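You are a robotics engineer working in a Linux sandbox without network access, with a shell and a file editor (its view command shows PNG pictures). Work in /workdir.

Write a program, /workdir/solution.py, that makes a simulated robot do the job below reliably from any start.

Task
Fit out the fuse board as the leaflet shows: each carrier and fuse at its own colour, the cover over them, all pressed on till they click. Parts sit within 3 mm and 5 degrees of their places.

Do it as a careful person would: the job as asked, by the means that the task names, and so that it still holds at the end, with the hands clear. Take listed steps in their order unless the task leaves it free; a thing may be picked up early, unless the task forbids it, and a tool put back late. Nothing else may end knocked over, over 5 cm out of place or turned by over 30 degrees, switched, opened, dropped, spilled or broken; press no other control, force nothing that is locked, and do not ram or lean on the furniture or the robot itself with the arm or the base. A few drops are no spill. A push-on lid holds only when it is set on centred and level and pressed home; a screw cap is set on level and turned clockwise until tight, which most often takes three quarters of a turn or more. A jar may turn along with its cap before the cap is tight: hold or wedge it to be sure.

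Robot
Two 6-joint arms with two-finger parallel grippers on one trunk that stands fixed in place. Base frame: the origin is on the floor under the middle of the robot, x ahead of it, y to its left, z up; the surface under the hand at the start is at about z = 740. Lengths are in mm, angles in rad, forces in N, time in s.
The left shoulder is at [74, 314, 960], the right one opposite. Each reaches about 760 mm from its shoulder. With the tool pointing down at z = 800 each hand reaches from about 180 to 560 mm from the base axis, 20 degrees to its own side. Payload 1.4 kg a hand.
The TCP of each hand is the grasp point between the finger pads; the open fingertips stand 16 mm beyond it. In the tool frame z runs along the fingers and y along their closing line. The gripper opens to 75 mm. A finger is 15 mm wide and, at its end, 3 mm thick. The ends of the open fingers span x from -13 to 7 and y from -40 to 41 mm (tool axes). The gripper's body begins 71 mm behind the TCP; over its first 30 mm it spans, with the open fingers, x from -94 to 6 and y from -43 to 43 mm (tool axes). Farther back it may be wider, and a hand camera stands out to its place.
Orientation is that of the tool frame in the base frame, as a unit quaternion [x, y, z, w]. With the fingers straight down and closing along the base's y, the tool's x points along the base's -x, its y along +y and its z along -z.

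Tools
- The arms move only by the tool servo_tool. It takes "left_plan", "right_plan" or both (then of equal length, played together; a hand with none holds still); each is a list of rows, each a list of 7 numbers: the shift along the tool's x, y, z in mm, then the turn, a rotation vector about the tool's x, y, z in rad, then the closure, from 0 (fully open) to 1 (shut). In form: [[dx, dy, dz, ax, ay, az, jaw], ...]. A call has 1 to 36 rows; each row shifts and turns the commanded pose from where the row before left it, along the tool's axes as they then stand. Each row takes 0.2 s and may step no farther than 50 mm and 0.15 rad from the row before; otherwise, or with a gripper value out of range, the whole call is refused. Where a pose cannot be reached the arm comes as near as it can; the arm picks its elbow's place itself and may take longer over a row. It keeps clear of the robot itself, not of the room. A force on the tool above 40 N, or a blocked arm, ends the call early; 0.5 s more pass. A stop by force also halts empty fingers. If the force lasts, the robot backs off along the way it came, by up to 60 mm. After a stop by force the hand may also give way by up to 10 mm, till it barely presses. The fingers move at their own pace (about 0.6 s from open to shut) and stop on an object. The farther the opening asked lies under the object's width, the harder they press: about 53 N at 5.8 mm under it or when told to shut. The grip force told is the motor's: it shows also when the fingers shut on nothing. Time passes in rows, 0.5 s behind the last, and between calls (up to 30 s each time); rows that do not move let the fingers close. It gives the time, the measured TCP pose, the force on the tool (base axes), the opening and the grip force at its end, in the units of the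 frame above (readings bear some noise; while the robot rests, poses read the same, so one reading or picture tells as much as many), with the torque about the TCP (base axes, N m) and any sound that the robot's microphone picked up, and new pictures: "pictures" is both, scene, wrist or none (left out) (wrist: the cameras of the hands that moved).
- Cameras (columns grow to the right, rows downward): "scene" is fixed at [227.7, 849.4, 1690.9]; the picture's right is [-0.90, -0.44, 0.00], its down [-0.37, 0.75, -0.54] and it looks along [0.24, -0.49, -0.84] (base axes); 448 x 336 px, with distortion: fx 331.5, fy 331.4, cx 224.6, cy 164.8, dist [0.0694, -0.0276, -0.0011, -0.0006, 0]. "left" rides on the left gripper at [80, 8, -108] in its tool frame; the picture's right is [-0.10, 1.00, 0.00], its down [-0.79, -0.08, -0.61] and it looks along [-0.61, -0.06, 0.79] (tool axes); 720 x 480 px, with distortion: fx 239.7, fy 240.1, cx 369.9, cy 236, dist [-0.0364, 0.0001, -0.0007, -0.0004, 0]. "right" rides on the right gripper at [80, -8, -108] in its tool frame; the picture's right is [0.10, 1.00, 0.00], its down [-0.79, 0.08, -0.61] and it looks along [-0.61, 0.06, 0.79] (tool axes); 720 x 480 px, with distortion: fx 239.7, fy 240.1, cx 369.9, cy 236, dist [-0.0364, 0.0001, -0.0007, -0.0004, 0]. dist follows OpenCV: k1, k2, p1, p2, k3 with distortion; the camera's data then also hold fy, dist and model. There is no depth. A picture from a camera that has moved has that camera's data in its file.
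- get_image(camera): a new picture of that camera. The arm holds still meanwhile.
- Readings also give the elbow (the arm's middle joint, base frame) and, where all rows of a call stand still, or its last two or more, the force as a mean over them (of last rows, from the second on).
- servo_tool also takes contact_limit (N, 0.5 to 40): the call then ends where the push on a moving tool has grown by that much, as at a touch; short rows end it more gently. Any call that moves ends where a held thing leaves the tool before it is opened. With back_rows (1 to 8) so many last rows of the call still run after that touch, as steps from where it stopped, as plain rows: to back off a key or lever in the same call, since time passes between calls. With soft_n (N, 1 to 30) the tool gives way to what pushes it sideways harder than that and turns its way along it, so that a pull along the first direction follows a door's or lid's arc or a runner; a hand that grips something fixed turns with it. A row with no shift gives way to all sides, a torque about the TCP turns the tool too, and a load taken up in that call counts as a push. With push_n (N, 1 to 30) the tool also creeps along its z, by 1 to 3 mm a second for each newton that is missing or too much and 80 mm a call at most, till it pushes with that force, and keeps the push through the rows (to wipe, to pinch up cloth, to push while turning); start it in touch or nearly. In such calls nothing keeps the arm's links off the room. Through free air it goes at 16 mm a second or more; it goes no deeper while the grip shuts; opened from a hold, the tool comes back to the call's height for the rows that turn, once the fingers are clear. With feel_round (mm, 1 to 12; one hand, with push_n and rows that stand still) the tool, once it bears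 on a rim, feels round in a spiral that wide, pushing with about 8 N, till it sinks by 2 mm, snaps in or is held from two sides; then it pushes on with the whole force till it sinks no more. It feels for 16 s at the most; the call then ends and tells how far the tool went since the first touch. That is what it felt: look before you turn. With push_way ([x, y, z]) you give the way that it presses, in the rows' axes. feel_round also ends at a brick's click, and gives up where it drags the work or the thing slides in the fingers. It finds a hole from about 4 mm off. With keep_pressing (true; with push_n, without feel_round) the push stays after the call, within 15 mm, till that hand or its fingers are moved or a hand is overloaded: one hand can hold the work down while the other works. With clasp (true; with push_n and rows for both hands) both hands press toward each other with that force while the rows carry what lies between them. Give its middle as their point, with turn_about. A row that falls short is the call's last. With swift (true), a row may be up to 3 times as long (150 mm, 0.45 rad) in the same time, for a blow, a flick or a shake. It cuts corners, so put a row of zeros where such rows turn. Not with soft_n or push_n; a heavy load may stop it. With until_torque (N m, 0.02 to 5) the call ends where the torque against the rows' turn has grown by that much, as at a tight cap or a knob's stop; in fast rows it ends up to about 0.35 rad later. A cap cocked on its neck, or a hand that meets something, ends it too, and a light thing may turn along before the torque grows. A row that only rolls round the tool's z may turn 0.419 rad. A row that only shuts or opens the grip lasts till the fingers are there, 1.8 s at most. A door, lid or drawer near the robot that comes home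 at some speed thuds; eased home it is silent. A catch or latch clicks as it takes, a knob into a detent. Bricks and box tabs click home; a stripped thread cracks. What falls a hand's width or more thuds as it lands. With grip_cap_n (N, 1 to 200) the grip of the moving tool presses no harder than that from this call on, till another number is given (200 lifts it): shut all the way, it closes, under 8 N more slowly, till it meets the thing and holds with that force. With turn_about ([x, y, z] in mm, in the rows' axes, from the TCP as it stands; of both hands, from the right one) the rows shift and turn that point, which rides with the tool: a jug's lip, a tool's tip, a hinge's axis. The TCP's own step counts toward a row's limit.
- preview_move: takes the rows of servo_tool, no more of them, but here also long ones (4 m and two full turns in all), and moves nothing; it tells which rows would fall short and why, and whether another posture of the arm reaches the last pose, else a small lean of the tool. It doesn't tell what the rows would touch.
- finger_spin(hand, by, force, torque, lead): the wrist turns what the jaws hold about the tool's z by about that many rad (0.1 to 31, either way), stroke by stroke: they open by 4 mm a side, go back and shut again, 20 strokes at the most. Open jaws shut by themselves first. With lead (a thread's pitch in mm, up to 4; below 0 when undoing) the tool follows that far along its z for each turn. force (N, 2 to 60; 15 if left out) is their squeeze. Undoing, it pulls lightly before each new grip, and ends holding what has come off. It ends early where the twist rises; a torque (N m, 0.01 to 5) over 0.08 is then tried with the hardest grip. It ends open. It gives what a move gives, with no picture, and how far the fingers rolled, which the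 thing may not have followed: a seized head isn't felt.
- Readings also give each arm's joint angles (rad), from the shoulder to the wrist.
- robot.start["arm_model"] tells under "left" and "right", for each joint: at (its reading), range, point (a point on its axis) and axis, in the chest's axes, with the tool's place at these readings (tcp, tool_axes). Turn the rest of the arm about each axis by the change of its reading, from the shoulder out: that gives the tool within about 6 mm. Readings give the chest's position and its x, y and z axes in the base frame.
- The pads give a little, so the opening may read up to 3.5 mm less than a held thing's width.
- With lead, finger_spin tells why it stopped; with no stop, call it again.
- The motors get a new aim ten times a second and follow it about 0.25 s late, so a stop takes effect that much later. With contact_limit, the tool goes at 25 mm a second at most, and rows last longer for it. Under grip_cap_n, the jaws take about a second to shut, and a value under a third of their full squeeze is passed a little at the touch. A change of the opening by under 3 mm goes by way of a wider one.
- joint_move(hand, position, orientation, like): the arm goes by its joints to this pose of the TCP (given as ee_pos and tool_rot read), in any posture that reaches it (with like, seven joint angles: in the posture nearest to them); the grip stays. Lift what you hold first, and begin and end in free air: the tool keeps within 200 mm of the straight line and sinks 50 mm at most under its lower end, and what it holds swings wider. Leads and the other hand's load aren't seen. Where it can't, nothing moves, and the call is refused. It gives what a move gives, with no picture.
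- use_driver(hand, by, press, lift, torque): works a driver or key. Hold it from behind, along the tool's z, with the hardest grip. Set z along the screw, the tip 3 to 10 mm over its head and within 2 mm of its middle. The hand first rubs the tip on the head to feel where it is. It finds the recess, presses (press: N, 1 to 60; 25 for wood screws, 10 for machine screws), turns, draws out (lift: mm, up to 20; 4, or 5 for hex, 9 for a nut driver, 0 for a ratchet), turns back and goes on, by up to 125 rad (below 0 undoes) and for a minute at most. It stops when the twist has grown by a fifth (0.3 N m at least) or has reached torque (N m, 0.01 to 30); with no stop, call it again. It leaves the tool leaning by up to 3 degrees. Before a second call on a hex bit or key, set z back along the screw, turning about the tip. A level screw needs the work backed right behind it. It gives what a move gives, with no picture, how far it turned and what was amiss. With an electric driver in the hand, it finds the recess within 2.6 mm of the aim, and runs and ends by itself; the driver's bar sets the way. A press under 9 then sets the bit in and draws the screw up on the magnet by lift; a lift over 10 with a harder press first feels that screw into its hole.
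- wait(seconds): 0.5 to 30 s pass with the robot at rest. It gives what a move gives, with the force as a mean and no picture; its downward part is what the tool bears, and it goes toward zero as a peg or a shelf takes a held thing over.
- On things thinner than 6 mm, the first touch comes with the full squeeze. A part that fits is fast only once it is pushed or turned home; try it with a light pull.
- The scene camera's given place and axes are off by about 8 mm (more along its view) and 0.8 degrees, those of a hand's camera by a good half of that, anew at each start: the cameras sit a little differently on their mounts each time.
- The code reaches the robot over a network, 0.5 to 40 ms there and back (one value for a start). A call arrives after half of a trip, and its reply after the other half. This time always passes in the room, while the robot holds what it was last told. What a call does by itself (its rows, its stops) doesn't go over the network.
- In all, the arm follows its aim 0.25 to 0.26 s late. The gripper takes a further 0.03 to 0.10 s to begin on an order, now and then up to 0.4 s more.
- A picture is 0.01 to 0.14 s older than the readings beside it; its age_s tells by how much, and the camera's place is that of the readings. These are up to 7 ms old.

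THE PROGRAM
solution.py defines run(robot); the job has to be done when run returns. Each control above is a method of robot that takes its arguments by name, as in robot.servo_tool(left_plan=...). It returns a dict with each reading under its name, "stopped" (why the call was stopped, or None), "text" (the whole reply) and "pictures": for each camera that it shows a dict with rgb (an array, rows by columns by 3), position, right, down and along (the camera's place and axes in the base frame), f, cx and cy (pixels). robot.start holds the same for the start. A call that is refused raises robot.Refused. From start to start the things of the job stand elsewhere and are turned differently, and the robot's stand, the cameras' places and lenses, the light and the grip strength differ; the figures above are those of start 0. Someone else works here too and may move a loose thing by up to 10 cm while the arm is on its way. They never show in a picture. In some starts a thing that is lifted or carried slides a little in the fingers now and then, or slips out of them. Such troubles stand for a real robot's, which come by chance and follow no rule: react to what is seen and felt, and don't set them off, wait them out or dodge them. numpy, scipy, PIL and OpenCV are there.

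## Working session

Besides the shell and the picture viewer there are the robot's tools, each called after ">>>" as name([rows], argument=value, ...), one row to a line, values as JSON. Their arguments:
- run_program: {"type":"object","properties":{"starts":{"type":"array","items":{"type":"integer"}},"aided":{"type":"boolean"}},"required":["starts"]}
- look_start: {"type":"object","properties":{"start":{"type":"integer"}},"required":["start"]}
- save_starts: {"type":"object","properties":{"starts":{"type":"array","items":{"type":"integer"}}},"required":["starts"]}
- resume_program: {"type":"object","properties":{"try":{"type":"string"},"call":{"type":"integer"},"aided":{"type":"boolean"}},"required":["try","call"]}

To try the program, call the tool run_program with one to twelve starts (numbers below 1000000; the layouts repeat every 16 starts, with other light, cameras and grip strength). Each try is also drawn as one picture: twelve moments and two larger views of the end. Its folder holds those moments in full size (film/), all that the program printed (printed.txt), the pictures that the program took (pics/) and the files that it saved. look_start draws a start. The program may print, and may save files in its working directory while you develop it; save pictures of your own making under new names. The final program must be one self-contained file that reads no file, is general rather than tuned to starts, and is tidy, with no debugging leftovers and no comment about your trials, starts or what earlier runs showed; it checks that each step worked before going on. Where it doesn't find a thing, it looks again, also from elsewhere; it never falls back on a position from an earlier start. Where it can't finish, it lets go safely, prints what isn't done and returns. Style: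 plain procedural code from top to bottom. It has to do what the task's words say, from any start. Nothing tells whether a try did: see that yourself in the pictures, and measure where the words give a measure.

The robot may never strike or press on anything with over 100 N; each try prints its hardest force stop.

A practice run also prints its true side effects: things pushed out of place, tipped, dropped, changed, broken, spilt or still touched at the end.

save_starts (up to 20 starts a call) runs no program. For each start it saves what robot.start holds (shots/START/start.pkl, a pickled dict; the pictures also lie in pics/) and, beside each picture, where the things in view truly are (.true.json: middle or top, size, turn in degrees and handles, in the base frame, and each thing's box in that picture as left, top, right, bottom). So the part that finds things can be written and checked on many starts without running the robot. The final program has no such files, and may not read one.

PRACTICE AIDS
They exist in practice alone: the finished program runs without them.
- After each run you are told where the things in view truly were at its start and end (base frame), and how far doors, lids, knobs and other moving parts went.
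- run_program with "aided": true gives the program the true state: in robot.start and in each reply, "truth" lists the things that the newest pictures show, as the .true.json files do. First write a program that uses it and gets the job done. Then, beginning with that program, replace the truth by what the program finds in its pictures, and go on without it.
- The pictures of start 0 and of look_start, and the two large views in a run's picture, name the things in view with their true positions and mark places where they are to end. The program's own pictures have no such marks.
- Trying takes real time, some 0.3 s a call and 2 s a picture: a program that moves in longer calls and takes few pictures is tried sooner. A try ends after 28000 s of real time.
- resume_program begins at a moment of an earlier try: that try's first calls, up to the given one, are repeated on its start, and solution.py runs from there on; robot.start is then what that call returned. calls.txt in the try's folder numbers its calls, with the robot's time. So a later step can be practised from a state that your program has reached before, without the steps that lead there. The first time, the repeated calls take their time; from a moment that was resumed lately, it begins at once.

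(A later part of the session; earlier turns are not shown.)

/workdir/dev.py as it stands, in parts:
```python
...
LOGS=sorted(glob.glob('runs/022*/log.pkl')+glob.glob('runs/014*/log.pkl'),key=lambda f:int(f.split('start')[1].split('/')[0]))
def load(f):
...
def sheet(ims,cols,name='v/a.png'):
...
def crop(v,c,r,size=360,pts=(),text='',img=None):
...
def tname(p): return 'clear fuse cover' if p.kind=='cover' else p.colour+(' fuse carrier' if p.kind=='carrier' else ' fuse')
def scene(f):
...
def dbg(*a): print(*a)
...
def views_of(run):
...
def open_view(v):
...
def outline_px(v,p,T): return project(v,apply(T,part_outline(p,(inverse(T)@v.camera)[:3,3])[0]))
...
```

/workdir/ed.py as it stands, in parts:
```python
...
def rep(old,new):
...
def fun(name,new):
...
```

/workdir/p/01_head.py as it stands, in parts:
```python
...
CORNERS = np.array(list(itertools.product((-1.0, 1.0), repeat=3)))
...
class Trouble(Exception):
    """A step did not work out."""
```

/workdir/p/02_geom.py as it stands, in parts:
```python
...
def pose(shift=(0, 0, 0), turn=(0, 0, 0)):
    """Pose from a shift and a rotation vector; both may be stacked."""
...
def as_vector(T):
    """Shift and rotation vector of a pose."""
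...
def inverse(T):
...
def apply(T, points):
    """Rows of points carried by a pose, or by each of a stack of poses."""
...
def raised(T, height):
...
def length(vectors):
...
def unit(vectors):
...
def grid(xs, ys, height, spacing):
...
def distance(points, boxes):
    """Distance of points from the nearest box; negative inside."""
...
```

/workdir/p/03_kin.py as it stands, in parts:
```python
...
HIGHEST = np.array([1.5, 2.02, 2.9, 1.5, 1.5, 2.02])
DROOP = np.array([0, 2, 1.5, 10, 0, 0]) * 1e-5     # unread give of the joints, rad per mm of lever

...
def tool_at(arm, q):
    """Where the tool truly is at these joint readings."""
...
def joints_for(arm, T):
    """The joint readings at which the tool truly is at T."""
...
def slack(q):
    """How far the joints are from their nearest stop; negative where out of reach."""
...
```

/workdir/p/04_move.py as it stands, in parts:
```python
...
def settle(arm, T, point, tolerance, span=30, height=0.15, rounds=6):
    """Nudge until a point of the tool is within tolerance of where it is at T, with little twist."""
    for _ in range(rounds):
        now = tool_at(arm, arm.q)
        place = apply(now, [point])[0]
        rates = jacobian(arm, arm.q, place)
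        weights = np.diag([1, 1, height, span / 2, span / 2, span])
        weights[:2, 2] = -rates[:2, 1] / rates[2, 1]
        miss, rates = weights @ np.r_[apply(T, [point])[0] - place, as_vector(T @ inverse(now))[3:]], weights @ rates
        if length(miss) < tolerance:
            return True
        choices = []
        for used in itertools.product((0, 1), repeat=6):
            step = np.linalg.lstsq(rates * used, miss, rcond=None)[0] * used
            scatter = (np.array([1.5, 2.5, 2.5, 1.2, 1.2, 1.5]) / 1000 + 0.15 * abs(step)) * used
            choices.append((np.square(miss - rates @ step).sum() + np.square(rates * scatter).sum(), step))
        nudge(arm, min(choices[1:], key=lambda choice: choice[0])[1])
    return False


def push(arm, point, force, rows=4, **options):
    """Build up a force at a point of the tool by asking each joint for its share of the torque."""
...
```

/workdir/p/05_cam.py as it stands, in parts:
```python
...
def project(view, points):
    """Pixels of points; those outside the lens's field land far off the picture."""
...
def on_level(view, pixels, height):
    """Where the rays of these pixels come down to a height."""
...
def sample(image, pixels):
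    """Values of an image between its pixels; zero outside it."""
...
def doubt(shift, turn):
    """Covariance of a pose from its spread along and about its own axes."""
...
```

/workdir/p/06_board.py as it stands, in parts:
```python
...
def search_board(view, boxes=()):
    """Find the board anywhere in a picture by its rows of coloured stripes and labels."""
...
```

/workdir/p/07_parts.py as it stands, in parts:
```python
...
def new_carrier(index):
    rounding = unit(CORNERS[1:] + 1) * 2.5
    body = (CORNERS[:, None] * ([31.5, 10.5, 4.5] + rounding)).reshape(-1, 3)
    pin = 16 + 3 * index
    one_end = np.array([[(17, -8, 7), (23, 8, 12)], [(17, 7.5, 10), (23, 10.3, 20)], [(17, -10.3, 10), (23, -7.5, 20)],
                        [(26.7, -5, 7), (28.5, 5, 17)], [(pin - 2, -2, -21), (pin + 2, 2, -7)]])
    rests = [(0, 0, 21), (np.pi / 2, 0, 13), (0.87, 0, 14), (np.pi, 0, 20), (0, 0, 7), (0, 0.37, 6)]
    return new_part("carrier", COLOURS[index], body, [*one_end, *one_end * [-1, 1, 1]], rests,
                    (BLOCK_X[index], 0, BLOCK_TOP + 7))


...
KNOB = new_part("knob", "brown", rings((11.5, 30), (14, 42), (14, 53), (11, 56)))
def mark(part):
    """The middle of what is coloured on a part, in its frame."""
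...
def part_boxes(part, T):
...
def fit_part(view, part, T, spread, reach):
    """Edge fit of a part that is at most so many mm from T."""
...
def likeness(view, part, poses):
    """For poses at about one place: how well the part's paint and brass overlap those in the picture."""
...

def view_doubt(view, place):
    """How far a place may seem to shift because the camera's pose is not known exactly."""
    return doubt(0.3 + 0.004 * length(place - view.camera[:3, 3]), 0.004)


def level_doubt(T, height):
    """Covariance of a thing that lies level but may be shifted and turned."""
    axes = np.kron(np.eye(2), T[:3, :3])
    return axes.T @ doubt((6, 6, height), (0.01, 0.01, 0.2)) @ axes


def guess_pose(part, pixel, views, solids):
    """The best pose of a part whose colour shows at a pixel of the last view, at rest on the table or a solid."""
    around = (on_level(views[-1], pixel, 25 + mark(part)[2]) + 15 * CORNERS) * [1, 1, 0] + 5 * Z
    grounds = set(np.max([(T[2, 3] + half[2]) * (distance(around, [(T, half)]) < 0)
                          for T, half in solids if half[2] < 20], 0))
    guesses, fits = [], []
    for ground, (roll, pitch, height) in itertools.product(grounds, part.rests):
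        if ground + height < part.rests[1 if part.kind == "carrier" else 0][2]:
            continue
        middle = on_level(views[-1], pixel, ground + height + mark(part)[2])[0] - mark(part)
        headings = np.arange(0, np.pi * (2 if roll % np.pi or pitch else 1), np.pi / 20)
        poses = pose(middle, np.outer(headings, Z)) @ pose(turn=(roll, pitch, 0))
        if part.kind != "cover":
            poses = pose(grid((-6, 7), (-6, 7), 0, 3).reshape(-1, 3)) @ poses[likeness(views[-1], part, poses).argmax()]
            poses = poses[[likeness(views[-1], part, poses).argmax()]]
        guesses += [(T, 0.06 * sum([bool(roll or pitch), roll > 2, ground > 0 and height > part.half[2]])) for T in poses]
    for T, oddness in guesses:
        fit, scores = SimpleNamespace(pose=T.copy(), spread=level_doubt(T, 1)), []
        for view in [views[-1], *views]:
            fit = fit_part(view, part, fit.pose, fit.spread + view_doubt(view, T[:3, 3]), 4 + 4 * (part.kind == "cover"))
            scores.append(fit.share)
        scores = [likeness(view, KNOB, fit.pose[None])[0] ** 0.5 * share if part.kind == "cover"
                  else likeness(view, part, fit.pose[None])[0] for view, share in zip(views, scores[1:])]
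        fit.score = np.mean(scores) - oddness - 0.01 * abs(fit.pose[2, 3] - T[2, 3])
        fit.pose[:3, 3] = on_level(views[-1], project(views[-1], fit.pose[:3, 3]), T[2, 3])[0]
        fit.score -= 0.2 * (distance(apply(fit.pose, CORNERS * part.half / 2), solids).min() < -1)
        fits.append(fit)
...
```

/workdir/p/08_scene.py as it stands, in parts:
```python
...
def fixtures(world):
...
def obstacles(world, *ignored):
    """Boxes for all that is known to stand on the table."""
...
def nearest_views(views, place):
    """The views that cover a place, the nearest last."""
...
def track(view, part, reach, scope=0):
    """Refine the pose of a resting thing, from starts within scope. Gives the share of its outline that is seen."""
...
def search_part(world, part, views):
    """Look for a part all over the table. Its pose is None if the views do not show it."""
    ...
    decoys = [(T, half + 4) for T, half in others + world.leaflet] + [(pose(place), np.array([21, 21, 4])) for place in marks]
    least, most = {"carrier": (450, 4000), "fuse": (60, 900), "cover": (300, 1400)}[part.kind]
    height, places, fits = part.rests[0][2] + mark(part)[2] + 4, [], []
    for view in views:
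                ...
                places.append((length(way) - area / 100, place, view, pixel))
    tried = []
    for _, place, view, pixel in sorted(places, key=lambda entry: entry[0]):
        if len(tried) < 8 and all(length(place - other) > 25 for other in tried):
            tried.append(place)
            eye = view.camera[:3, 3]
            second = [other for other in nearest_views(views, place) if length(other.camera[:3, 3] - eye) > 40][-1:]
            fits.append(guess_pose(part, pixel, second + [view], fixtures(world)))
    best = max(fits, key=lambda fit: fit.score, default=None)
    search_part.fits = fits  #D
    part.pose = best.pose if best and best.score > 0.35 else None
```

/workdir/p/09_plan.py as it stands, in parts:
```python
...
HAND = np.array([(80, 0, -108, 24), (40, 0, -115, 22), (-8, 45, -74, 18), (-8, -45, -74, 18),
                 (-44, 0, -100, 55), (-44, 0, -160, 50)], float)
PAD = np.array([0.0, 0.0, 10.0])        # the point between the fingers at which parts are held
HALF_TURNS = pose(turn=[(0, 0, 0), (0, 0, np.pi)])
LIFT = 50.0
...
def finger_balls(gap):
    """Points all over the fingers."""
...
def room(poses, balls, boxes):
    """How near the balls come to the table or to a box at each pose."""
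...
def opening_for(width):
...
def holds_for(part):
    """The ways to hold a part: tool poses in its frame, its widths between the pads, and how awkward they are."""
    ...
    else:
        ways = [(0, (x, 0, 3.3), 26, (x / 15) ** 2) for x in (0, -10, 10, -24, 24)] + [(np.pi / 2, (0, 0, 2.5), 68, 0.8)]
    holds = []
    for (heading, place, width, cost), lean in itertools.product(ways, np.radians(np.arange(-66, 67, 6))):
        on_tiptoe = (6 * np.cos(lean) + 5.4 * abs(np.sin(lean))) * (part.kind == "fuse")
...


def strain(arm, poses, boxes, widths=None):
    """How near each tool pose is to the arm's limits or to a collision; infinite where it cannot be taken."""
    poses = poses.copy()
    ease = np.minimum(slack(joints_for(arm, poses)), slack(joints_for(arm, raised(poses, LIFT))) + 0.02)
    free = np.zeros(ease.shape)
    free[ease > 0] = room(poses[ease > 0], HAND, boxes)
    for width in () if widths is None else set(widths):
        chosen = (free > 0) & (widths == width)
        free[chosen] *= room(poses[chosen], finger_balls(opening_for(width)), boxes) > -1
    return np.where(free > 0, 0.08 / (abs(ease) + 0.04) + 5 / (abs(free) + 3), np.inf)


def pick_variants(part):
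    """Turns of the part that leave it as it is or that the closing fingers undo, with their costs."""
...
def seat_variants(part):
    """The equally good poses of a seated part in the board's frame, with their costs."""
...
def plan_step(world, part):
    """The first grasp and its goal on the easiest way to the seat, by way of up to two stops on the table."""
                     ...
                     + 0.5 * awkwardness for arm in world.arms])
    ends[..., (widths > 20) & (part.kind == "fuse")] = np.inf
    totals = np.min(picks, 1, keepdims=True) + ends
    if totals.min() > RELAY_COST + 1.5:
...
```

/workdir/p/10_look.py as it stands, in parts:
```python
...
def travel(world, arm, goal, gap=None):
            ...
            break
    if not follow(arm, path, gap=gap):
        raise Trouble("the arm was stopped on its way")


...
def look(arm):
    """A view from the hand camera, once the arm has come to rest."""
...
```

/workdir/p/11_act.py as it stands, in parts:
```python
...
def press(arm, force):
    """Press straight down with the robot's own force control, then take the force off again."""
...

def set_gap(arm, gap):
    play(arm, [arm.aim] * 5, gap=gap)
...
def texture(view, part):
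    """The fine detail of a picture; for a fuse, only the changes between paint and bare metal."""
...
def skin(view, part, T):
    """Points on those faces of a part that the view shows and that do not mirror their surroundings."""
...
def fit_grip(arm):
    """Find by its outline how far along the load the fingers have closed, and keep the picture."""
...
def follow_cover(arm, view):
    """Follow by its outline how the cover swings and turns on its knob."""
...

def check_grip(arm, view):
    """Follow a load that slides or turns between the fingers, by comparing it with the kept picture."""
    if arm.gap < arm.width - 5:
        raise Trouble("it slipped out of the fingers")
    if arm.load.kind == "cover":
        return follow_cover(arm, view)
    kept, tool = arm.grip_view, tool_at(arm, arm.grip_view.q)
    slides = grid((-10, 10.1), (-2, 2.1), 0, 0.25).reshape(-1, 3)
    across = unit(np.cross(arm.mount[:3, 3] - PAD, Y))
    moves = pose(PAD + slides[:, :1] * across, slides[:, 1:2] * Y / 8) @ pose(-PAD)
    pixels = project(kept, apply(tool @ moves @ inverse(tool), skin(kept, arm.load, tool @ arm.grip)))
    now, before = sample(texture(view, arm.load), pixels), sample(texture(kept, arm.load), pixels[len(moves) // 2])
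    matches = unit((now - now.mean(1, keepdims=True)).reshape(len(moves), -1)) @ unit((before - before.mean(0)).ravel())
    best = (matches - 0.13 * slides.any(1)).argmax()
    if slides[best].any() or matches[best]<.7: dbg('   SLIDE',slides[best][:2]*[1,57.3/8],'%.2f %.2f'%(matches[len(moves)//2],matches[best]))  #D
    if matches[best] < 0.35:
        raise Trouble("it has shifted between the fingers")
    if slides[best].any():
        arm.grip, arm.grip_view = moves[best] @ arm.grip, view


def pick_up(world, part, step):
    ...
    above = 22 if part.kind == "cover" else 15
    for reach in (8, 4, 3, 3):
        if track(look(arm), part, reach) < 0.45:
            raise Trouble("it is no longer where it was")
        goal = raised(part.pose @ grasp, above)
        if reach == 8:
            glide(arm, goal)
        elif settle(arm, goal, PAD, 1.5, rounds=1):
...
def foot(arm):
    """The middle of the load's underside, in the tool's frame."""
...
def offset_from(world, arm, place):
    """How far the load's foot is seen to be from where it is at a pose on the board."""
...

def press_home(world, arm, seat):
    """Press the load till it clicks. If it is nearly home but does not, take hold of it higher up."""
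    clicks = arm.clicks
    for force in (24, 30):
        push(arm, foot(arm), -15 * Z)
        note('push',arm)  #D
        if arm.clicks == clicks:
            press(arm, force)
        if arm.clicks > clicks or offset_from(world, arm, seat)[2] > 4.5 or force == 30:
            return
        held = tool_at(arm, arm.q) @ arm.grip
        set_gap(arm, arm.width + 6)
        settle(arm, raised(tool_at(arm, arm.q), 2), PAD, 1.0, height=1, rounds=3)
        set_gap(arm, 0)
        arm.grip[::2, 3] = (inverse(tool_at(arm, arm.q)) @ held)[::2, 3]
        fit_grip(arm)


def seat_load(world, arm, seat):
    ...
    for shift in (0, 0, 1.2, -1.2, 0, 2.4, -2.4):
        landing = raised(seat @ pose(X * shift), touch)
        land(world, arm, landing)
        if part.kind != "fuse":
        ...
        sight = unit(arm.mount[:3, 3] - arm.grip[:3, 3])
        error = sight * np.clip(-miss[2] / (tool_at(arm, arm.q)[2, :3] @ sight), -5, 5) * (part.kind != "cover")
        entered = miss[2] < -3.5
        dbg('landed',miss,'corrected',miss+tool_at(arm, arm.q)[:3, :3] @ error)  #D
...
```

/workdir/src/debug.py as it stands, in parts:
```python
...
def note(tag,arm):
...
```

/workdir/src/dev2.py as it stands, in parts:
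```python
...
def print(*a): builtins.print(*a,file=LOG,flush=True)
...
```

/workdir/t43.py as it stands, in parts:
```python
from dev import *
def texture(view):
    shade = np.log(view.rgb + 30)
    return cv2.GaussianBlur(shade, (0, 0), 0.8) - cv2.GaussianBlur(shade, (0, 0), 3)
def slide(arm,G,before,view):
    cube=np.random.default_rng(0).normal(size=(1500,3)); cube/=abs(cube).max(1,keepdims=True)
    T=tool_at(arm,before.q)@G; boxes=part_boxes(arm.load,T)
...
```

```bash
cd /workdir && ls shots | tr '\n' ' '; ls shots/3 shots/3/pics; cat > t57.py <<'EOF'
import json,glob,numpy as np
for k in sorted(map(int,[d.split('/')[1] for d in glob.glob('shots/*')])):
    T={}
    for f in glob.glob('shots/%d/**/*.true.json'%k,recursive=True):
        j=json.load(open(f)); 
        for t in (j if isinstance(j,list) else j.get('things',j)): T[t['name']]=t
    o=[]
    for n,t in T.items():
        if 'holder' in n or 'leaf' in n: continue
        c=np.array(t['centre']); d=[np.hypot(c[0]-60,c[1]-s*300) for s in (1,-1)]; s=(1,-1)[int(np.argmin(d))]; h=np.degrees(np.arctan2(c[1]-s*300,c[0]-60))
        if min(d)>610 or (t.get('tilt',0)>8 and 'carrier' in n): o.append('%s %s d%.0f rel%.0f z%.0f t%s'%(n.replace('fuse ','').replace('clear ',''),'lr'[s<0],min(d),(t['yaw']-h+90)%180-90,c[2]-740,t.get('tilt')))
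    print(k,k%16,o)
EOF
python3 t57.py
```

```text
0 1 10 1003 11 12 13 14 15 16 19 2 21 29 3 35 4 5 50005 6 7 8 9 shots/3:
pics
start.pkl

shots/3/pics:
000_left.json
000_left.png
000_left.true.json
000_right.json
000_right.png
000_right.true.json
000_scene.json
000_scene.png
000_scene.true.json
0 0 []
1 1 ['yellow carrier l d634 rel38 z21 t0', 'cover l d627 rel-52 z43 t0']
2 2 []
3 3 ['yellow carrier l d743 rel83 z21 t0', 'blue carrier l d612 rel62 z21 t0', 'cover r d637 rel17 z43 t0']
4 4 ['cover r d623 rel66 z43 t0']
5 5 ['yellow carrier l d513 rel-90 z13 t90', 'cover r d650 rel-49 z43 t0']
6 6 []
7 7 ['yellow carrier l d632 rel47 z21 t0', 'cover r d621 rel-24 z43 t0']
8 8 []
9 9 ['yellow carrier l d487 rel-34 z13 t90']
10 10 ['yellow carrier l d740 rel25 z21 t0', 'blue carrier l d622 rel88 z29 t0', 'cover l d662 rel-78 z43 t0']
11 11 ['yellow carrier l d637 rel31 z13 t90', 'cover r d727 rel58 z43 t0']
12 12 []
13 13 ['yellow carrier l d649 rel-52 z21 t0', 'blue carrier l d402 rel80 z28 t21', 'cover r d616 rel54 z43 t0']
14 14 []
15 15 ['cover r d627 rel-71 z43 t0']
16 0 []
19 3 ['yellow carrier l d743 rel83 z21 t0', 'blue carrier l d612 rel62 z21 t0', 'cover r d637 rel17 z43 t0']
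21 5 ['yellow carrier l d513 rel-90 z13 t90', 'cover r d650 rel-49 z43 t0']
29 13 ['yellow carrier l d649 rel-52 z21 t0', 'blue carrier l d402 rel80 z28 t21', 'cover r d616 rel54 z43 t0']
35 3 ['yellow carrier l d743 rel83 z21 t0', 'blue carrier l d612 rel62 z21 t0', 'cover r d637 rel17 z43 t0']
1003 11 ['yellow carrier l d637 rel31 z13 t90', 'cover r d728 rel58 z43 t0']
50005 5 ['yellow carrier l d513 rel-90 z13 t90', 'cover r d650 rel-49 z43 t0']
```

```bash
cd /workdir && cat > e4.py <<'EOF'
from ed import *
fun('texture','''def texture(view):
    """The fine changes of colour in a picture, whatever the light."""
    tone = np.diff(np.log(view.rgb + 30), axis=2)
    return cv2.GaussianBlur(tone, (0, 0), 0.8) - cv2.GaussianBlur(tone, (0, 0), 3)
''')
fun('check_grip','''def check_grip(arm, view):
    """Follow a load that slides down or turns between the fingers, by comparing it with the kept picture."""
    if not holding(arm):
        raise Trouble("it slipped out of the fingers")
    if arm.load.kind == "cover":
        return follow_cover(arm, view)
    kept, tool = arm.grip_view, tool_at(arm, arm.grip_view.q)
    slides = grid((-2, 13), (-4, 4.1), 0, 0.5).reshape(-1, 3)
    steady, down = length(slides).argmin(), unit(tool_at(arm, arm.q)[2, :3] * [-1, 0, -1])
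    moves = pose(PAD + slides[:, :1] * down, slides[:, 1:2] * Y / 20) @ pose(-PAD)
    pixels = project(kept, apply(tool @ moves @ inverse(tool), skin(kept, arm.load, tool @ arm.grip)))
    now, before = sample(texture(view), pixels), sample(texture(kept), pixels[steady])
    matches = unit((now - now.mean(1, keepdims=True)).reshape(len(moves), -1)) @ unit((before - before.mean(0)).ravel())
    best = (matches - 0.13 * slides.any(1)).argmax()
    if best!=steady or matches[best]<.55: dbg('   SLIDE',slides[best][:2]*[1,57.3/20],'%.2f %.2f'%(matches[steady],matches[best]))  #D
    if matches[best] < 0.33:
        raise Trouble("it has shifted between the fingers")
    if best != steady:
        arm.grip, arm.grip_view = moves[best] @ arm.grip, view
''')
rep('''def set_gap(arm, gap):''','''def holding(arm):
    return arm.load is not None and arm.gap > arm.width - 5


def set_gap(arm, gap):''')
rep('''        raise Trouble("the arm was stopped on its way")''','''        raise Trouble("it slipped out of the fingers" if arm.load and not holding(arm) else "the arm was stopped on its way")''')
rep('''    for reach in (8, 4, 3, 3):
        if track(look(arm), part, reach) < 0.45:
            raise Trouble("it is no longer where it was")
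        goal = raised(part.pose @ grasp, above)
        if reach == 8:
''','''    for reach, scope in ((6, 14), (5, 7), (4, 0), (4, 0)):
        if track(look(arm), part, reach, scope) < 0.38:
            raise Trouble("it is no longer where it was")
        goal = raised(part.pose @ grasp, above)
        if scope == 14:
''')
rep('''        if length(miss) < tolerance:
            return True
''','''        if length(miss) < tolerance or arm.q[2] < STRETCHED:
            return True
''')
rep('''DROOP = np''','''STRETCHED = 0.77                                   # with the elbow straighter than this, fine steps go astray
DROOP = np''')
fun('strain','''def strain(arm, poses, boxes, widths=None):
    """How near each tool pose is to the arm's limits or to a collision; infinite where it cannot be taken."""
    q = joints_for(arm, poses)
    ease = np.minimum(slack(q), slack(joints_for(arm, raised(poses, LIFT))) + 0.02)
    stretch = np.interp(q[..., 2] - STRETCHED, (-0.5, 0, 0.08, 0.25), (8, 3, 0.5, 0))
    free = np.zeros(ease.shape)
    free[ease > 0] = room(poses[ease > 0], HAND, boxes)
    for width in () if widths is None else set(widths):
        chosen = (free > 0) & (widths == width)
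        free[chosen] *= room(poses[chosen], finger_balls(opening_for(width)), boxes) > -1
    return np.where(free > 0, stretch + 0.08 / (abs(ease) + 0.04) + 5 / (abs(free) + 3), np.inf)
''')
rep('''        ways = [(0, (x, 0, 3.3), 26, (x / 15) ** 2) for x in (0, -10, 10, -24, 24)] + [(np.pi / 2, (0, 0, 2.5), 68, 0.8)]
''','''        ways = [(0, (x, 0, 3.3), 26, (x / 15) ** 2) for x in (0, -10, 10, -24, 24)]
        ways += [(np.pi / 2, (0, 0, 2.5), 68, 0.8)] + [(np.pi / 2, (x, 0, 15.5), 11.5, 3) for x in (-22.7, 22.7)]
''')
rep('''    ends[..., (widths > 20) & (part.kind == "fuse")] = np.inf
''','''    ends[..., (widths < 12) | (widths > 20) & (part.kind == "fuse")] = np.inf
''')
fun('press_home','''def press_home(world, arm, seat):
    """Press the load till it clicks. If it is nearly home but does not, take hold of it higher up."""
    clicks = arm.clicks
    for force in (24, 30):
        if arm.clicks == clicks:
            push(arm, foot(arm), -15 * Z)
            note('push',arm)  #D
        if arm.clicks == clicks:
            press(arm, force)
        if arm.clicks > clicks or offset_from(world, arm, seat)[2] > 4.5 or force == 30:
            return
        held = tool_at(arm, arm.q) @ arm.grip
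        set_gap(arm, arm.width + 6)
        settle(arm, raised(held @ inverse(arm.grip), 2), PAD, 1.0, height=1, rounds=3)
        set_gap(arm, 0)
        arm.grip[::2, 3] = (inverse(tool_at(arm, arm.q)) @ held)[::2, 3]
        fit_grip(arm)
''')
rep('''        landing = raised(seat @ pose(X * shift), touch)
''','''        lengthwise = unit(np.cross((seat @ inverse(arm.grip))[:3, 1], Z))
        landing = pose(lengthwise * shift + Z * touch) @ seat
''')
rep('''        error = sight * np.clip(-miss[2] / (tool_at(arm, arm.q)[2, :3] @ sight), -5, 5) * (part.kind != "cover")
''','''        steepness = tool_at(arm, arm.q)[2, :3] @ sight
        error = sight * np.clip(-miss[2] / steepness, -5, 5) * (part.kind != "cover" and steepness > 0.5)
''')
EOF
python3 e4.py; cat t32.py; cat > t58.py <<'EOF'
from dev import *
import time,json
W=pickle.load(open('worlds.pkl','rb'))
def job(k):
    w=W[k]; o=[]; t=time.time(); T={}
    for f in glob.glob('shots/%d/**/*.true.json'%k,recursive=True):
        j=json.load(open(f))
        for x in (j if isinstance(j,list) else j.get('things',j)): T[x['name']]=x
    y=T['yellow fuse carrier']; w.parts[1].pose=pose(np.array(y['centre'])+[5,0,-740],Z*np.radians(y['yaw']+90))@pose(turn=X*np.radians(y['tilt']))
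    for p in w.parts:
        s=''
        for n in range(4):
            try: st=plan_step(w,p)
            except Trouble: s+='X'; break
            H=st.hold; v=as_vector(st.variant if st.variant[0,0]>0 else st.variant@HALF_TURNS[1])[3:]
            q3=min(joints_for(st.arm,p.pose@st.variant@H)[2],joints_for(st.arm,(w.board@st.seat if st.seat is not None else st.spot)@H)[2])
            s+='%s%.0f%s%s%s(%.1f)'%(st.arm.name[0].upper(),np.degrees(np.arcsin(-H[2,0])),'e' if st.width>40 else 'c' if st.width<12 else '','~' if length(v)>.01 else '','!%.2f'%q3 if q3<.85 else '',st.cost)
            if st.seat is not None: break
            p.pose=st.spot
        p.pose=w.board@p.seat; o.append(s)
    print(k,' '.join(o),round(time.time()-t),flush=True)
from multiprocessing import Pool
Pool(2).map(job,list(W))
EOF
python3 t58.py
```

```text
from dev import *
import time
W={}
for f in LOGS:
    w,V,U=scene(f); t=time.time(); tr={n:(T,v.truth[n]['tilt']) for v in V[::-1] for n,T in v.true.items()}; o=[]
    for h,n in zip(w.holders,('fuse holder','carrier holder')): o.append('%.0f'%length(h.pose[:2,3]-tr[n][0][:2,3]))
    for p in w.parts:
        search_part(w,p,U); T,tilt=tr[tname(p)]; sc=sorted([(x.score,length(x.pose[:2,3]-T[:2,3])) for x in search_part.fits])[::-1]
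        wrong=max([s for s,d in sc if d>25],default=0)
        if p.pose is None: o.append('NONE%s'%np.round(sc[:1],2)); continue
        dy=(np.degrees(np.arctan2(*p.pose[1::-1,0])-np.arctan2(*T[1::-1,1-(p.kind=='cover')]))+90)%180-90
        o.append('[%.0f %.0f %.0f %.0f s%.0f/%.0f]'%(length(p.pose[:2,3]-T[:2,3]),p.pose[2,3]-T[2,3]+13*(p.kind=='cover'),dy,np.degrees(np.arccos(p.pose[2,2]))-tilt,sc[0][0]*100,wrong*100))
    print(f[14:16],' '.join(o),round(time.time()-t)); W[int(f.split('start')[1].split('/')[0])]=w
pickle.dump(W,open('worlds.pkl','wb'))
3 L54(2.9) X L42(1.4) L48(1.7) L42(2.2) R6(4.7)L36(1.8) L36(1.4) L48(2.1) R48(4.7)L42(1.2) 5
1 L18(0.6) L42~(4.4) L18(0.7) L30(1.0) L6(0.5) L24(0.9) L12(0.6) L18(0.9) L42(1.3) 5
2 L24(0.7) L18(0.6) L24(0.8) L30(0.9) L48(1.6) R12(3.7)L18(0.6) L24(0.7) R36(1.8) R54(2.1) 5
4 L24(0.8) L6(0.5) L12(0.7) L42e(4.2) R30(1.6) R36(1.9) L0(0.7) R48(3.4) R54(2.1) 8
8 L12(0.6) L24(0.8) L12(0.5) L12(0.5) L12(0.6) L0(1.9) L-6(1.5) L0(0.8) L30(0.8) 3
5 L18(0.6) L-54c(8.5)L18(0.7) L42(1.4) L36e(2.8) L30(0.9) R6(3.5)L18(0.8) L24(1.0) L54(3.3) R66(2.6) 9
9 L12(0.5) L-42e(4.2) L12(0.5) L18(0.6) L-12(0.9) R-12(1.4) L12(0.8) L12(0.8) L36(1.1) 6
6 L30(0.9) L24(0.8) L18(0.7) L12(0.6) L30(0.9) R30(1.6) L18(0.6) L42(2.1) R42(1.4) 8
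12 L18(0.6) L30(0.9) L12(0.6) L12(0.6) R30(1.2) L36(1.4) L12(0.6) L48(2.1) R48(1.5) 3
10 L0(0.5) X L6(0.7) L42(5.2)L24e(1.9) L6(0.5) R18(3.8)L0(0.6) L0(0.7) L12(1.1) L48(1.8) 11
13 L42e(3.1) L54~(4.8) L30(1.0) X L42(2.0) L24(1.3) L18(0.9) R24(1.3) R60(2.5) 4
11 L12(0.6) L-48c(8.1)L12(0.5) L12(0.5) L24(0.7) L30(0.9) L12(0.6) L12(0.5) L12(0.6) L66!0.75(6.0) 5
14 L24(0.7) L42(1.4) L18(0.6) L6(0.5) R36(1.1) R36(1.4) L24(0.7) L6(0.7) R42(1.2) 4
15 L6(0.5) L30(1.1) L6(0.5) L6(0.5) L-6(0.6) L-6(0.7) L6(0.5) L0(0.5) L48(1.7) 7
```

```bash
cd /workdir && cat > t59.py <<'EOF'
from dev import *
import json
W=pickle.load(open('worlds.pkl','rb'))
for k,n in ((3,1),(10,1),(13,3)):
    w=W[k]; T={}
    for f in glob.glob('shots/%d/**/*.true.json'%k,recursive=True):
        j=json.load(open(f))
        for x in (j if isinstance(j,list) else j.get('things',j)): T[x['name']]=x
    p=w.parts[n]; y=T[tname(p)]; print(k,y['centre'],p.pose[:3,3],w.board[:3,3],T['slate fuse board']['centre'],T['slate fuse board']['yaw'],w.arms[0].base[:3,3],w.arms[0].zero,[ (n,t['centre'],t['yaw']) for n,t in T.items() if 'leaf' in n])
    if n==1: p.pose=pose(np.array(y['centre'])+[5,0,-740],Z*np.radians(y['yaw']+90))@pose(turn=X*np.radians(y['tilt']))
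    holds,widths,aw=holds_for(p); var,_=pick_variants(p); P=p.pose@var[:,None]@holds; a=w.arms[0]; q=joints_for(a,P); ok=slack(q)>0; B=obstacles(w,p)
    print(ok.sum(),'reachable; table room',np.sort(room(P[ok],HAND,[]))[::-1][:5],'all',np.sort(room(P[ok],HAND,B))[::-1][:5])
    for i,j in np.argwhere(ok)[np.argsort(-room(P[ok],HAND,B))[:5]]: print('  ',q[i,j],widths[j],room(P[i,j],HAND,B).round(),room(P[i,j],finger_balls(opening_for(widths[j])),B).round(),np.degrees(np.arccos(-P[i,j,2,2])).round())
    S,_=seat_variants(p); print('ends',[strain(a,w.board@S[:,None]@holds,B,widths).min() for a in w.arms])
EOF
python3 t59.py
```

```text
3 [748.0, 580.0, 761.0] [759.74 571.53  21.  ] [654.98 189.32   0.  ] [651.0, 199.0, 758.0] 106.0 [ 46.26 300.39 219.45] [ 0.   -0.    0.   -0.08  0.02 -0.01] []
12 reachable; table room [ -7.22 -15.01 -15.01 -20.28 -20.28] all [ -7.22 -15.01 -15.01 -20.28 -20.28]
   [ 0.35  1.61  0.33  0.19 -0.23 -0.52] 26.0 -7.0 10.0 62.0
   [ 0.4   1.51  0.57 -0.    0.17  0.55] 26.0 -15.0 9.0 65.0
   [ 0.42  1.53  0.54  0.    0.05 -0.38] 26.0 -15.0 9.0 65.0
   [0.44 1.62 0.34 0.14 0.28 0.39] 26.0 -20.0 13.0 65.0
   [ 0.38  1.52  0.55  0.   -0.06 -0.22] 26.0 -20.0 13.0 65.0
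ends [np.float64(0.19856050776473066), np.float64(inf)]
10 [644.0, 755.0, 761.0] [653.94 759.39  13.  ] [517.47 278.5    0.  ] [516.0, 269.0, 758.0] -6.0 [ 64.66 300.31 216.14] [ 0.   -0.    0.    0.02 -0.01 -0.01] []
72 reachable; table room [ -6.64  -9.29  -9.46 -10.71 -11.03] all [ -6.64  -9.29  -9.46 -10.71 -11.03]
   [ 0.69  1.49  0.53 -0.03  0.03  0.15] 11.5 -7.0 28.0 64.0
   [ 0.71  1.51  0.49 -0.03  0.07  0.11] 11.5 -9.0 29.0 65.0
   [ 0.64  1.46  0.59 -0.07 -0.21 -0.02] 11.5 -9.0 28.0 65.0
   [ 0.65  1.47  0.58 -0.08 -0.19 -0.04] 11.5 -11.0 29.0 65.0
   [ 0.62  1.48  0.57 -0.06 -0.04  0.11] 11.5 -11.0 24.0 64.0
ends [np.float64(0.13080809313452219), np.float64(inf)]
13 [429.0, 459.0, 768.0] [423.12 448.2   39.65] [571.86 139.02   0.  ] [570.0, 157.0, 758.0] -169.0 [ 46.63 303.28 218.63] [ 0.   -0.01 -0.01 -0.05  0.04  0.03] []
0 reachable; table room [] all []
ends [np.float64(0.1327190817231602), np.float64(0.18592812096529188)]
```

```bash
cd /workdir && python3 -c "
import cv2,numpy as np
ims=[cv2.resize(cv2.imread('shots/%d/pics/000_scene.png'%k),None,fx=1.5,fy=1.5,interpolation=cv2.INTER_CUBIC) for k in (3,10,11,13)]
cv2.imwrite('v/b.png',np.vstack([np.hstack(ims[:2]),np.hstack(ims[2:])]))"
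```

```text
(no output)
```

View /workdir/v/b.png

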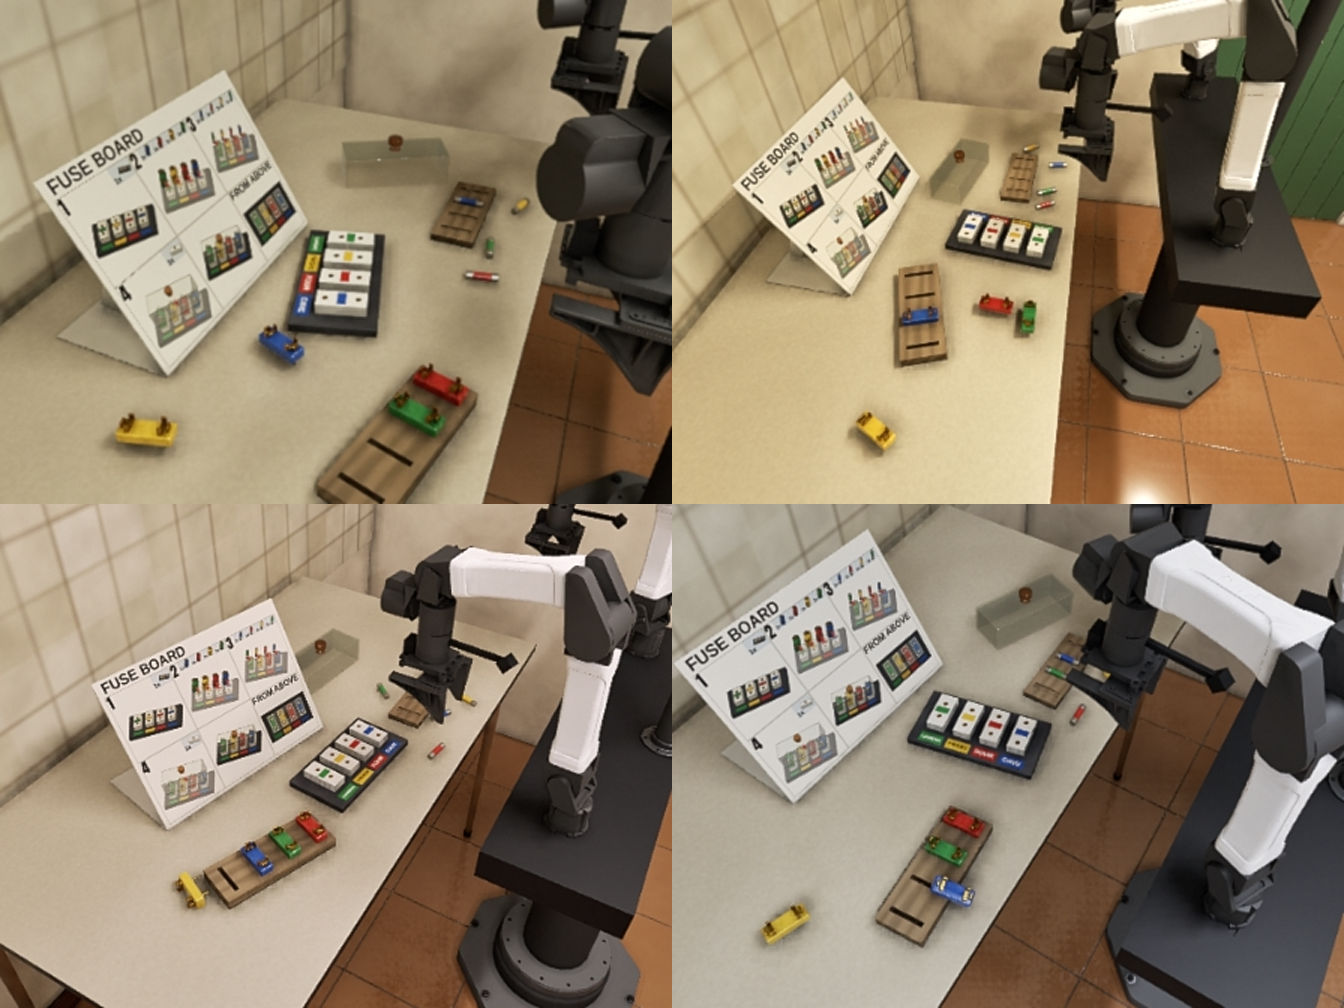

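```bash
cd /workdir && cat > t60.py <<'EOF'
from dev import *
import json
def show(k,w,b):
    B=pose([*b['centre'][:2],0],Z*np.radians(b['yaw']))@pose(Y*9.5)
    print(k,[(round(length((w.board-a.base)[:2,3])-length(B[:2,3]-a.shoulder[:2]),1),(a.base[:3,3]-a.shoulder+740*Z).round(),(as_vector(a.base)[3:]*1000).round(),(a.zero*1000).round()) for a in w.arms][0], round(length((w.board-w.arms[1].base)[:2,3])-length(B[:2,3]-w.arms[1].shoulder[:2]),1))
for k in (0,1,2,4,6,7,12,14):
    V=views_of('036_start%d'%k); v=V[max(V)]; b=[t for u in V.values() for t in u.truth if t['name']=='slate fuse board'][0]; show(k,v.world,b)
W=pickle.load(open('worlds.pkl','rb'))
for k,w in W.items():
    j=json.load(open('shots/%d/pics/000_scene.true.json'%k)); show(k,w,[x for x in (j if isinstance(j,list) else j.get('things',j)) if x['name']=='slate fuse board'][0])
EOF
python3 t60.py | sed 's/array//g; s/np.float64//g' | tr -s ' '
```

```text
0 ((20.6), ([-12., 2., -1.]), ([ 3., -19., -2.]), ([ 0., -6., 0., -80., 7., -91.])) -2.8
1 ((-0.6), ([-3., -1., -5.]), ([ 0., -33., 1.]), ([ 0., 3., -1., 11., -9., -30.])) -5.6
2 ((-3.9), ([-4., 2., -5.]), ([ -4., -29., 0.]), ([ 0., -4., 13., 15., -6., -33.])) -5.9
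4 ((-8.0), ([ 2., 1., -6.]), ([ 0., -28., 0.]), ([ 0., 0., -2., 43., -31., 37.])) 4.4
6 ((-19.2), ([ 2., 2., -3.]), ([ -4., -14., -7.]), ([ 0., -6., 6., 50., -13., 26.])) -8.3
7 ((14.1), ([-3., 1., -3.]), ([ 2., -20., -4.]), ([ 0., -8., 3., -52., -8., 8.])) 5.1
12 ((1.9), ([-7., 1., 1.]), ([ -5., -21., -2.]), ([ 0., -4., 13., -17., -27., -38.])) -4.9
14 ((7.0), ([-0., 3., -3.]), ([ -1., -21., -2.]), ([ 0., -7., 4., -23., 3., -1.])) 5.6
1 ((-0.1), ([-4., -1., -5.]), ([ -1., -30., -0.]), ([ 0., 6., -5., 14., -11., -32.])) -5.5
2 ((-4.1), ([-4., 2., -5.]), ([ -5., -27., 0.]), ([ 0., -6., 12., 17., -6., -30.])) -5.9
3 ((27.7), ([-14., 0., -1.]), ([ 0., -18., 2.]), ([ 0., -3., 2., -80., 22., -14.])) -4.8
4 ((-8.3), ([ 1., 1., -6.]), ([ -2., -27., -3.]), ([ 0., 1., -2., 43., -35., 34.])) 2.8
5 ((11.5), ([-3., 3., -2.]), ([ 2., -23., 1.]), ([ 0., -9., 7., -44., 5., -18.])) 6.6
6 ((-10.9), ([ 2., 1., -4.]), ([ -5., -16., -6.]), ([ 0., -6., 4., 55., -15., 20.])) -5.6
8 ((4.5), ([-5., 4., -3.]), ([ -2., -22., 0.]), ([ 0., -7., 10., -20., 3., 6.])) 0.5
9 ((6.6), ([-3., 1., -0.]), ([ 0., -16., 5.]), ([ 0., -2., -1., -23., -16., -49.])) 5.4
10 ((-4.2), ([ 5., 0., -4.]), ([ 1., -24., -2.]), ([ 0., -1., 3., 21., -6., -12.])) 3.5
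11 ((-5.9), ([10., 1., -6.]), ([ -3., -30., 3.]), ([ 0., 3., -1., 35., 13., 44.])) 10.1
12 ((1.4), ([-6., 2., 1.]), ([ -6., -18., -4.]), ([ 0., -5., 13., -15., -28., -38.])) -4.4
13 ((16.3), ([-13., 3., -1.]), ([ -5., -10., -4.]), ([ 0., -7., -9., -46., 42., 28.])) -13.5
14 ((6.5), ([-0., 2., -2.]), ([ -2., -21., 1.]), ([ 0., -3., 3., -22., 0., -5.])) 6.4
15 ((-14.3), ([ 4., 5., -6.]), ([ -5., -20., 16.]), ([ 0., -2., -0., 68., 23., -58.])) 2.6
```

```bash
cd /workdir && cat > t61.py <<'EOF'
from dev import *
for k in (0,6,7,4):
    V=views_of('036_start%d'%k); last=V[max(V)]; b=[t for u in V.values() for t in u.truth if t['name']=='slate fuse board'][0]
    B=pose([*b['centre'][:2],0],Z*np.radians(b['yaw']))@pose(Y*9.5); a=last.world.arms[0]; S=[]
    for i in (1,2,3,4):
        v=V[i]; v.world=last.world; v.arm=a; v.rgb=cv2.imread(v.file)[...,::-1]*a.balance; v.camera=tool_at(a,v.q)@a.mount; v.clear=None
        f=search_board(v)
        if f: S.append((v.q[0],f.pose[:3,3]-last.world.board[:3,3]))
    print(k,length(B[:2,3]-a.shoulder[:2]).round(),length((last.world.board-a.base)[:2,3]).round(),[(round(q,2),d.round(1)) for q,d in S])
EOF
python3 t61.py | sed 's/array//g; s/np.float64//g' | tr -s ' '; python3 - <<'EOF'
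import pickle
for k in (0,3,6,19,35):
    s=pickle.load(open('/workdir/shots/%d/start.pkl'%k,'rb')); print(k,s['chest position'],s['left_elbow'],s['left_ee_pos'],s['left_joint angles'],str(s['arm_model']['left'])[:150])
EOF
```

```text
0 380.0 400.0 [((0.3), ([-0.8, -1.2, -0.3])), ((-0.2), ([-0.9, -0.1, 0.7])), ((-0.7), ([-1.2, 0.8, 4.5]))]
0 [-0.1, 0.0, 960.0] [85.8, 325.8, 1223.7] [217.1, 508.1, 962.6] [-0.796, 0.066, 0.0, 1.826, 1.246, 1.585, -0.782] {'at': [-0.79517, 0.06702, 0.0, 1.82631, 1.24547, 1.58458, -0.78103], 'range': [[-2.58309, 3.01942], [-1.53589, 2.05949], [0.0, 0.0], [0.03491, 3.0543
3 [-0.1, -0.0, 960.1] [93.8, 324.9, 1220.2] [249.5, 478.3, 997.8] [-0.653, 0.086, 0.0, 1.667, 1.391, 1.571, -0.642] {'at': [-0.65293, 0.08482, 0.0, 1.66644, 1.39103, 1.57132, -0.64141], 'range': [[-2.58309, 3.01942], [-1.53589, 2.05949], [0.0, 0.0], [0.03491, 3.0543
6 [-0.1, -0.0, 960.1] [103.6, 321.5, 1220.3] [284.2, 425.0, 963.7] [-0.438, 0.11, 0.0, 1.777, 1.272, 1.569, -0.428] {'at': [-0.43825, 0.10996, 0.0, 1.77709, 1.27217, 1.56975, -0.42673], 'range': [[-2.58309, 3.01942], [-1.53589, 2.05949], [0.0, 0.0], [0.03491, 3.0543
19 [-0.0, -0.0, 960.0] [150.8, 268.3, 1216.7] [344.1, 193.7, 963.5] [0.321, 0.293, 0.0, 1.555, 1.307, 1.583, 0.312] {'at': [0.32097, 0.29374, 0.0, 1.55439, 1.30778, 1.58336, 0.31311], 'range': [[-2.58309, 3.01942], [-1.53589, 2.05949], [0.0, 0.0], [0.03491, 3.05433]
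35 [-0.2, 0.1, 959.9] [91.3, 324.9, 1222.2] [248.6, 477.8, 1018.3] [-0.649, 0.084, 0.0, 1.587, 1.464, 1.578, -0.639] {'at': [-0.64996, 0.08325, 0.0, 1.58668, 1.46485, 1.57795, -0.63844], 'range': [[-2.58309, 3.01942], [-1.53589, 2.05949], [0.0, 0.0], [0.03491, 3.0543Traceback (most recent call last):
  File "/workdir/t61.py", line 6, in <module>
    v=V[i]; v.world=last.world; v.arm=a; v.rgb=cv2.imread(v.file)[...,::-1]*a.balance; v.camera=tool_at(a,v.q)@a.mount; v.clear=None
      ~^^^
KeyError: 2
```

```bash
cd /workdir && cat > e5.py <<'EOF'
from ed import *
fun('level_doubt','''def rest_guesses(part, pixel, view, solids):
    """Poses in which a part seen at a pixel lies level on the table or on a solid, with how odd each would be."""
    around = (on_level(view, pixel, 25 + mark(part)[2]) + 15 * CORNERS) * [1, 1, 0] + 5 * Z
    grounds = set(np.max([(T[2, 3] + half[2]) * (distance(around, [(T, half)]) < 0)
                          for T, half in solids if half[2] < 20], 0))
    for ground, (roll, pitch, height) in itertools.product(grounds, part.rests):
        if ground + height < part.rests[1 if part.kind == "carrier" else 0][2]:
            continue
        middle = on_level(view, pixel, ground + height + mark(part)[2])[0] - mark(part)
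        headings = np.arange(0, np.pi * (2 if roll % np.pi or pitch else 1), np.pi / 20)
        poses = pose(middle, np.outer(headings, Z)) @ pose(turn=(roll, pitch, 0))
        if part.kind != "cover":
            poses = [best_shifted(view, part, poses[likeness(view, part, poses).argmax()])]
        for T in poses:
            yield T, 0.06 * sum([bool(roll or pitch), roll > 2, ground > 0 and height > part.half[2]])


def tumbled_guesses(part, pixel, views, solids):
    """The likeliest poses, of any slant, in which a part seen at a pixel of the last view leans on something."""
    rolls = (0, 0.4, 0.85, 1.25, 1.6, 2.1, 2.6, np.pi) if part.kind == "carrier" else (0,)
    angles = list(itertools.product(np.arange(24) * np.pi / 12, np.arange(-3, 4) * 0.3, rolls))
    turns = Rotation.from_euler("ZYX", angles).as_rotvec()
    points = np.vstack([apply(T, CORNERS * half * 0.8) for T, half in part.metal]
                       + [CORNERS * (part.half - 1.5) * [share, 1, 1] for share in (0.2, 0.6, 1)])
    solids = [solid for solid in solids if distance(on_level(views[-1], pixel, 30), [solid]) < 70]
    poses, sunk = pose(turn=turns), np.ones(len(turns), bool)
    for height in range(6, 90, 2):
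        poses[sunk, :3, 3] = on_level(views[-1], pixel, height)
        placed = apply(poses[sunk], points)
        sunk[sunk] = np.minimum(distance(placed, solids), placed[..., 2]).min(1) < 0
    poses = poses[np.argsort(-likeness(views[-1], part, poses))[:40]]
    scores = [sum(likeness(view, part, best_shifted(view, part, T)[None])[0] for view in views) for T in poses]
    return [(best_shifted(views[-1], part, T), 0.1) for T in poses[np.argsort(scores)[-8:]]]


def best_shifted(view, part, T):
    poses = pose(grid((-6, 7), (-6, 7), 0, 3).reshape(-1, 3)) @ T
    return poses[likeness(view, part, poses).argmax()]
''')
fun('guess_pose','''def weigh_guess(part, T, oddness, views, solids, tumbled=False):
    """Fit a guessed pose to the views, the last one last, and score how well they bear it out."""
    axes = np.kron(np.eye(2), T[:3, :3])
    spread = doubt((6, 6, 1.5), 0.15) if tumbled else doubt((6, 6, 1), (0.01, 0.01, 0.2))
    fit, scores = SimpleNamespace(pose=T, spread=axes.T @ spread @ axes), []
    for view in [views[-1], *views]:
        blur = doubt(0.3 + 0.004 * length(T[:3, 3] - view.camera[:3, 3]), 0.004)
        if part.kind == "cover":
            fit = fit_part(view, part, fit.pose.copy(), fit.spread + blur, 8)
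            scores.append(likeness(view, KNOB, fit.pose[None])[0] ** 0.5 * fit.share)
        else:
            fit = fit_part(view, part, best_shifted(view, part, fit.pose), fit.spread + blur, 4)
            scores.append(likeness(view, part, fit.pose[None])[0])
    fit.score = np.mean(scores[1:]) - oddness - 0.01 * abs(fit.pose[2, 3] - T[2, 3])
    fit.pose[:3, 3] = on_level(views[-1], project(views[-1], fit.pose[:3, 3]), T[2, 3])[0]
    fit.score -= 0.2 * (distance(apply(fit.pose, CORNERS * part.half / 2), solids).min() < -1)
    return fit
''')
fun('view_doubt','')
rep(''', (0, 0, 7), (0, 0.37, 6)]''',''', (0, 0, 7)]''')
rep('''    tried = []
    for _, place, view, pixel in sorted(places, key=lambda entry: entry[0]):
        if len(tried) < 8 and all(length(place - other) > 25 for other in tried):
            tried.append(place)
            eye = view.camera[:3, 3]
            second = [other for other in nearest_views(views, place) if length(other.camera[:3, 3] - eye) > 40][-1:]
            fits.append(guess_pose(part, pixel, second + [view], fixtures(world)))
    best = max(fits, key=lambda fit: fit.score, default=None)
    search_part.fits = fits  #D
    part.pose = best.pose if best and best.score > 0.35 else None
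''','''    tried, solids = [], fixtures(world)
    for _, place, view, pixel in sorted(places, key=lambda entry: entry[0]):
        if len(tried) < 8 and all(length(place - other) > 25 for other in tried):
            tried.append(place)
            eye = view.camera[:3, 3]
            pair = [other for other in nearest_views(views, place) if length(other.camera[:3, 3] - eye) > 40][-1:] + [view]
            fits += [(weigh_guess(part, *guess, pair, solids), pixel, pair)
                     for guess in rest_guesses(part, pixel, view, solids)]
    part.pose = None
    if fits:
        best, pixel, pair = max(fits, key=lambda entry: entry[0].score)
        search_part.level = best.score  #D
        if best.score < 0.65 and part.kind != "cover":
            best = max([best] + [weigh_guess(part, *guess, pair, solids, tumbled=True) for guess in
                                 tumbled_guesses(part, pixel, pair, solids + others)], key=lambda fit: fit.score)
        search_part.fits = [best]+[f[0] for f in fits]  #D
        part.pose = best.pose if best.score > 0.3 else None
''')
rep('''{"carrier": (450, 4000), "fuse": (60, 900)''','''{"carrier": (300, 4000), "fuse": (60, 900)''')
EOF
python3 e5.py; cat > t62.py <<'EOF'
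from dev import *
import time
def wire(v,p,T):
    return np.vstack([project(v,apply(M,CORNERS*h)) for M,h in part_boxes(p,T)[1:]])
ims=[]
def test(w,p,U,tr):
    t=time.time(); search_part(w,p,U); b=search_part.fits[0]; T=b.pose
    print(p.name,T[:3,3],'tilt %.0f'%np.degrees(np.arccos(T[2,2])),'score %.2f level %.2f'%(b.score,search_part.level),tr['centre'],tr['tilt'],'%.1fs'%(time.time()-t))
    for v in nearest_views(U,T[:3,3])[-2:]: ims.append(crop(v,project(v,T[:3,3]),55*240/length(T[:3,3]-v.camera[:3,3]),340,[outline_px(v,p,T),wire(v,p,T)]))
if __name__=='__main__':
    V=views_of('036_start6'); K=[k for k in V if k>30]; print([(k,V[k].where) for k in K])
    for ks in (K[:7],K[-7:]):
        U=[open_view(V[k]) for k in ks]; w=V[K[-1]].world; open_view(V[K[-1]]); test(w,w.parts[0],U,[v.true['green fuse carrier'] for v in U if 'green fuse carrier' in v.true][0])
    w,V,U=scene([f for f in LOGS if 'start13' in f][0]); print([v.tag for v in V]); p=w.parts[3]; tr=[v.truth[tname(p)] for v in V if tname(p) in v.truth][0]
    test(w,p,U,tr); test(w,p,nearest_views(V,p.pose[:3,3])[-2:],tr)
    sheet(ims,4)
EOF
python3 t62.py
```

```text
[(31, 'look_around'), (32, 'look_around'), (34, 'look_around'), (35, 'look_around'), (36, 'look_around'), (37, 'look_around'), (38, 'look_around'), (39, 'look_around'), (40, 'look_around'), (41, 'look_around'), (42, 'look_around'), (43, 'look_around'), (44, 'look_around'), (45, 'look_around')]
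green carrier [404.61 381.07  52.  ] tilt 50 score 0.51 level 0.32 [435.0, 380.0, 768.0] 41 3.5s
green carrier [409.85 381.64  52.  ] tilt 42 score 0.50 level 0.34 [435.0, 380.0, 768.0] 41 3.9s
['survey', 'survey', 'survey', 'survey', 'survey', 'survey', 'survey', 'board', 'board', 'board', 'yellow fuse', 'blue fuse', 'clear fuse cover', 'clear fuse cover', 'shut', 'board', 'board', 'board', 'board', 'red fuse', 'green fuse', 'red fuse carrier', 'green fuse carrier', 'blue fuse carrier', 'yellow fuse carrier', 'shut']
blue carrier [432.47 451.59  30.  ] tilt 153 score 0.56 level 0.51 [429.0, 459.0, 768.0] 21 1.3s
blue carrier [430.5 452.4  29. ] tilt 0 score 0.38 level 0.38 [429.0, 459.0, 768.0] 21 1.3s
```

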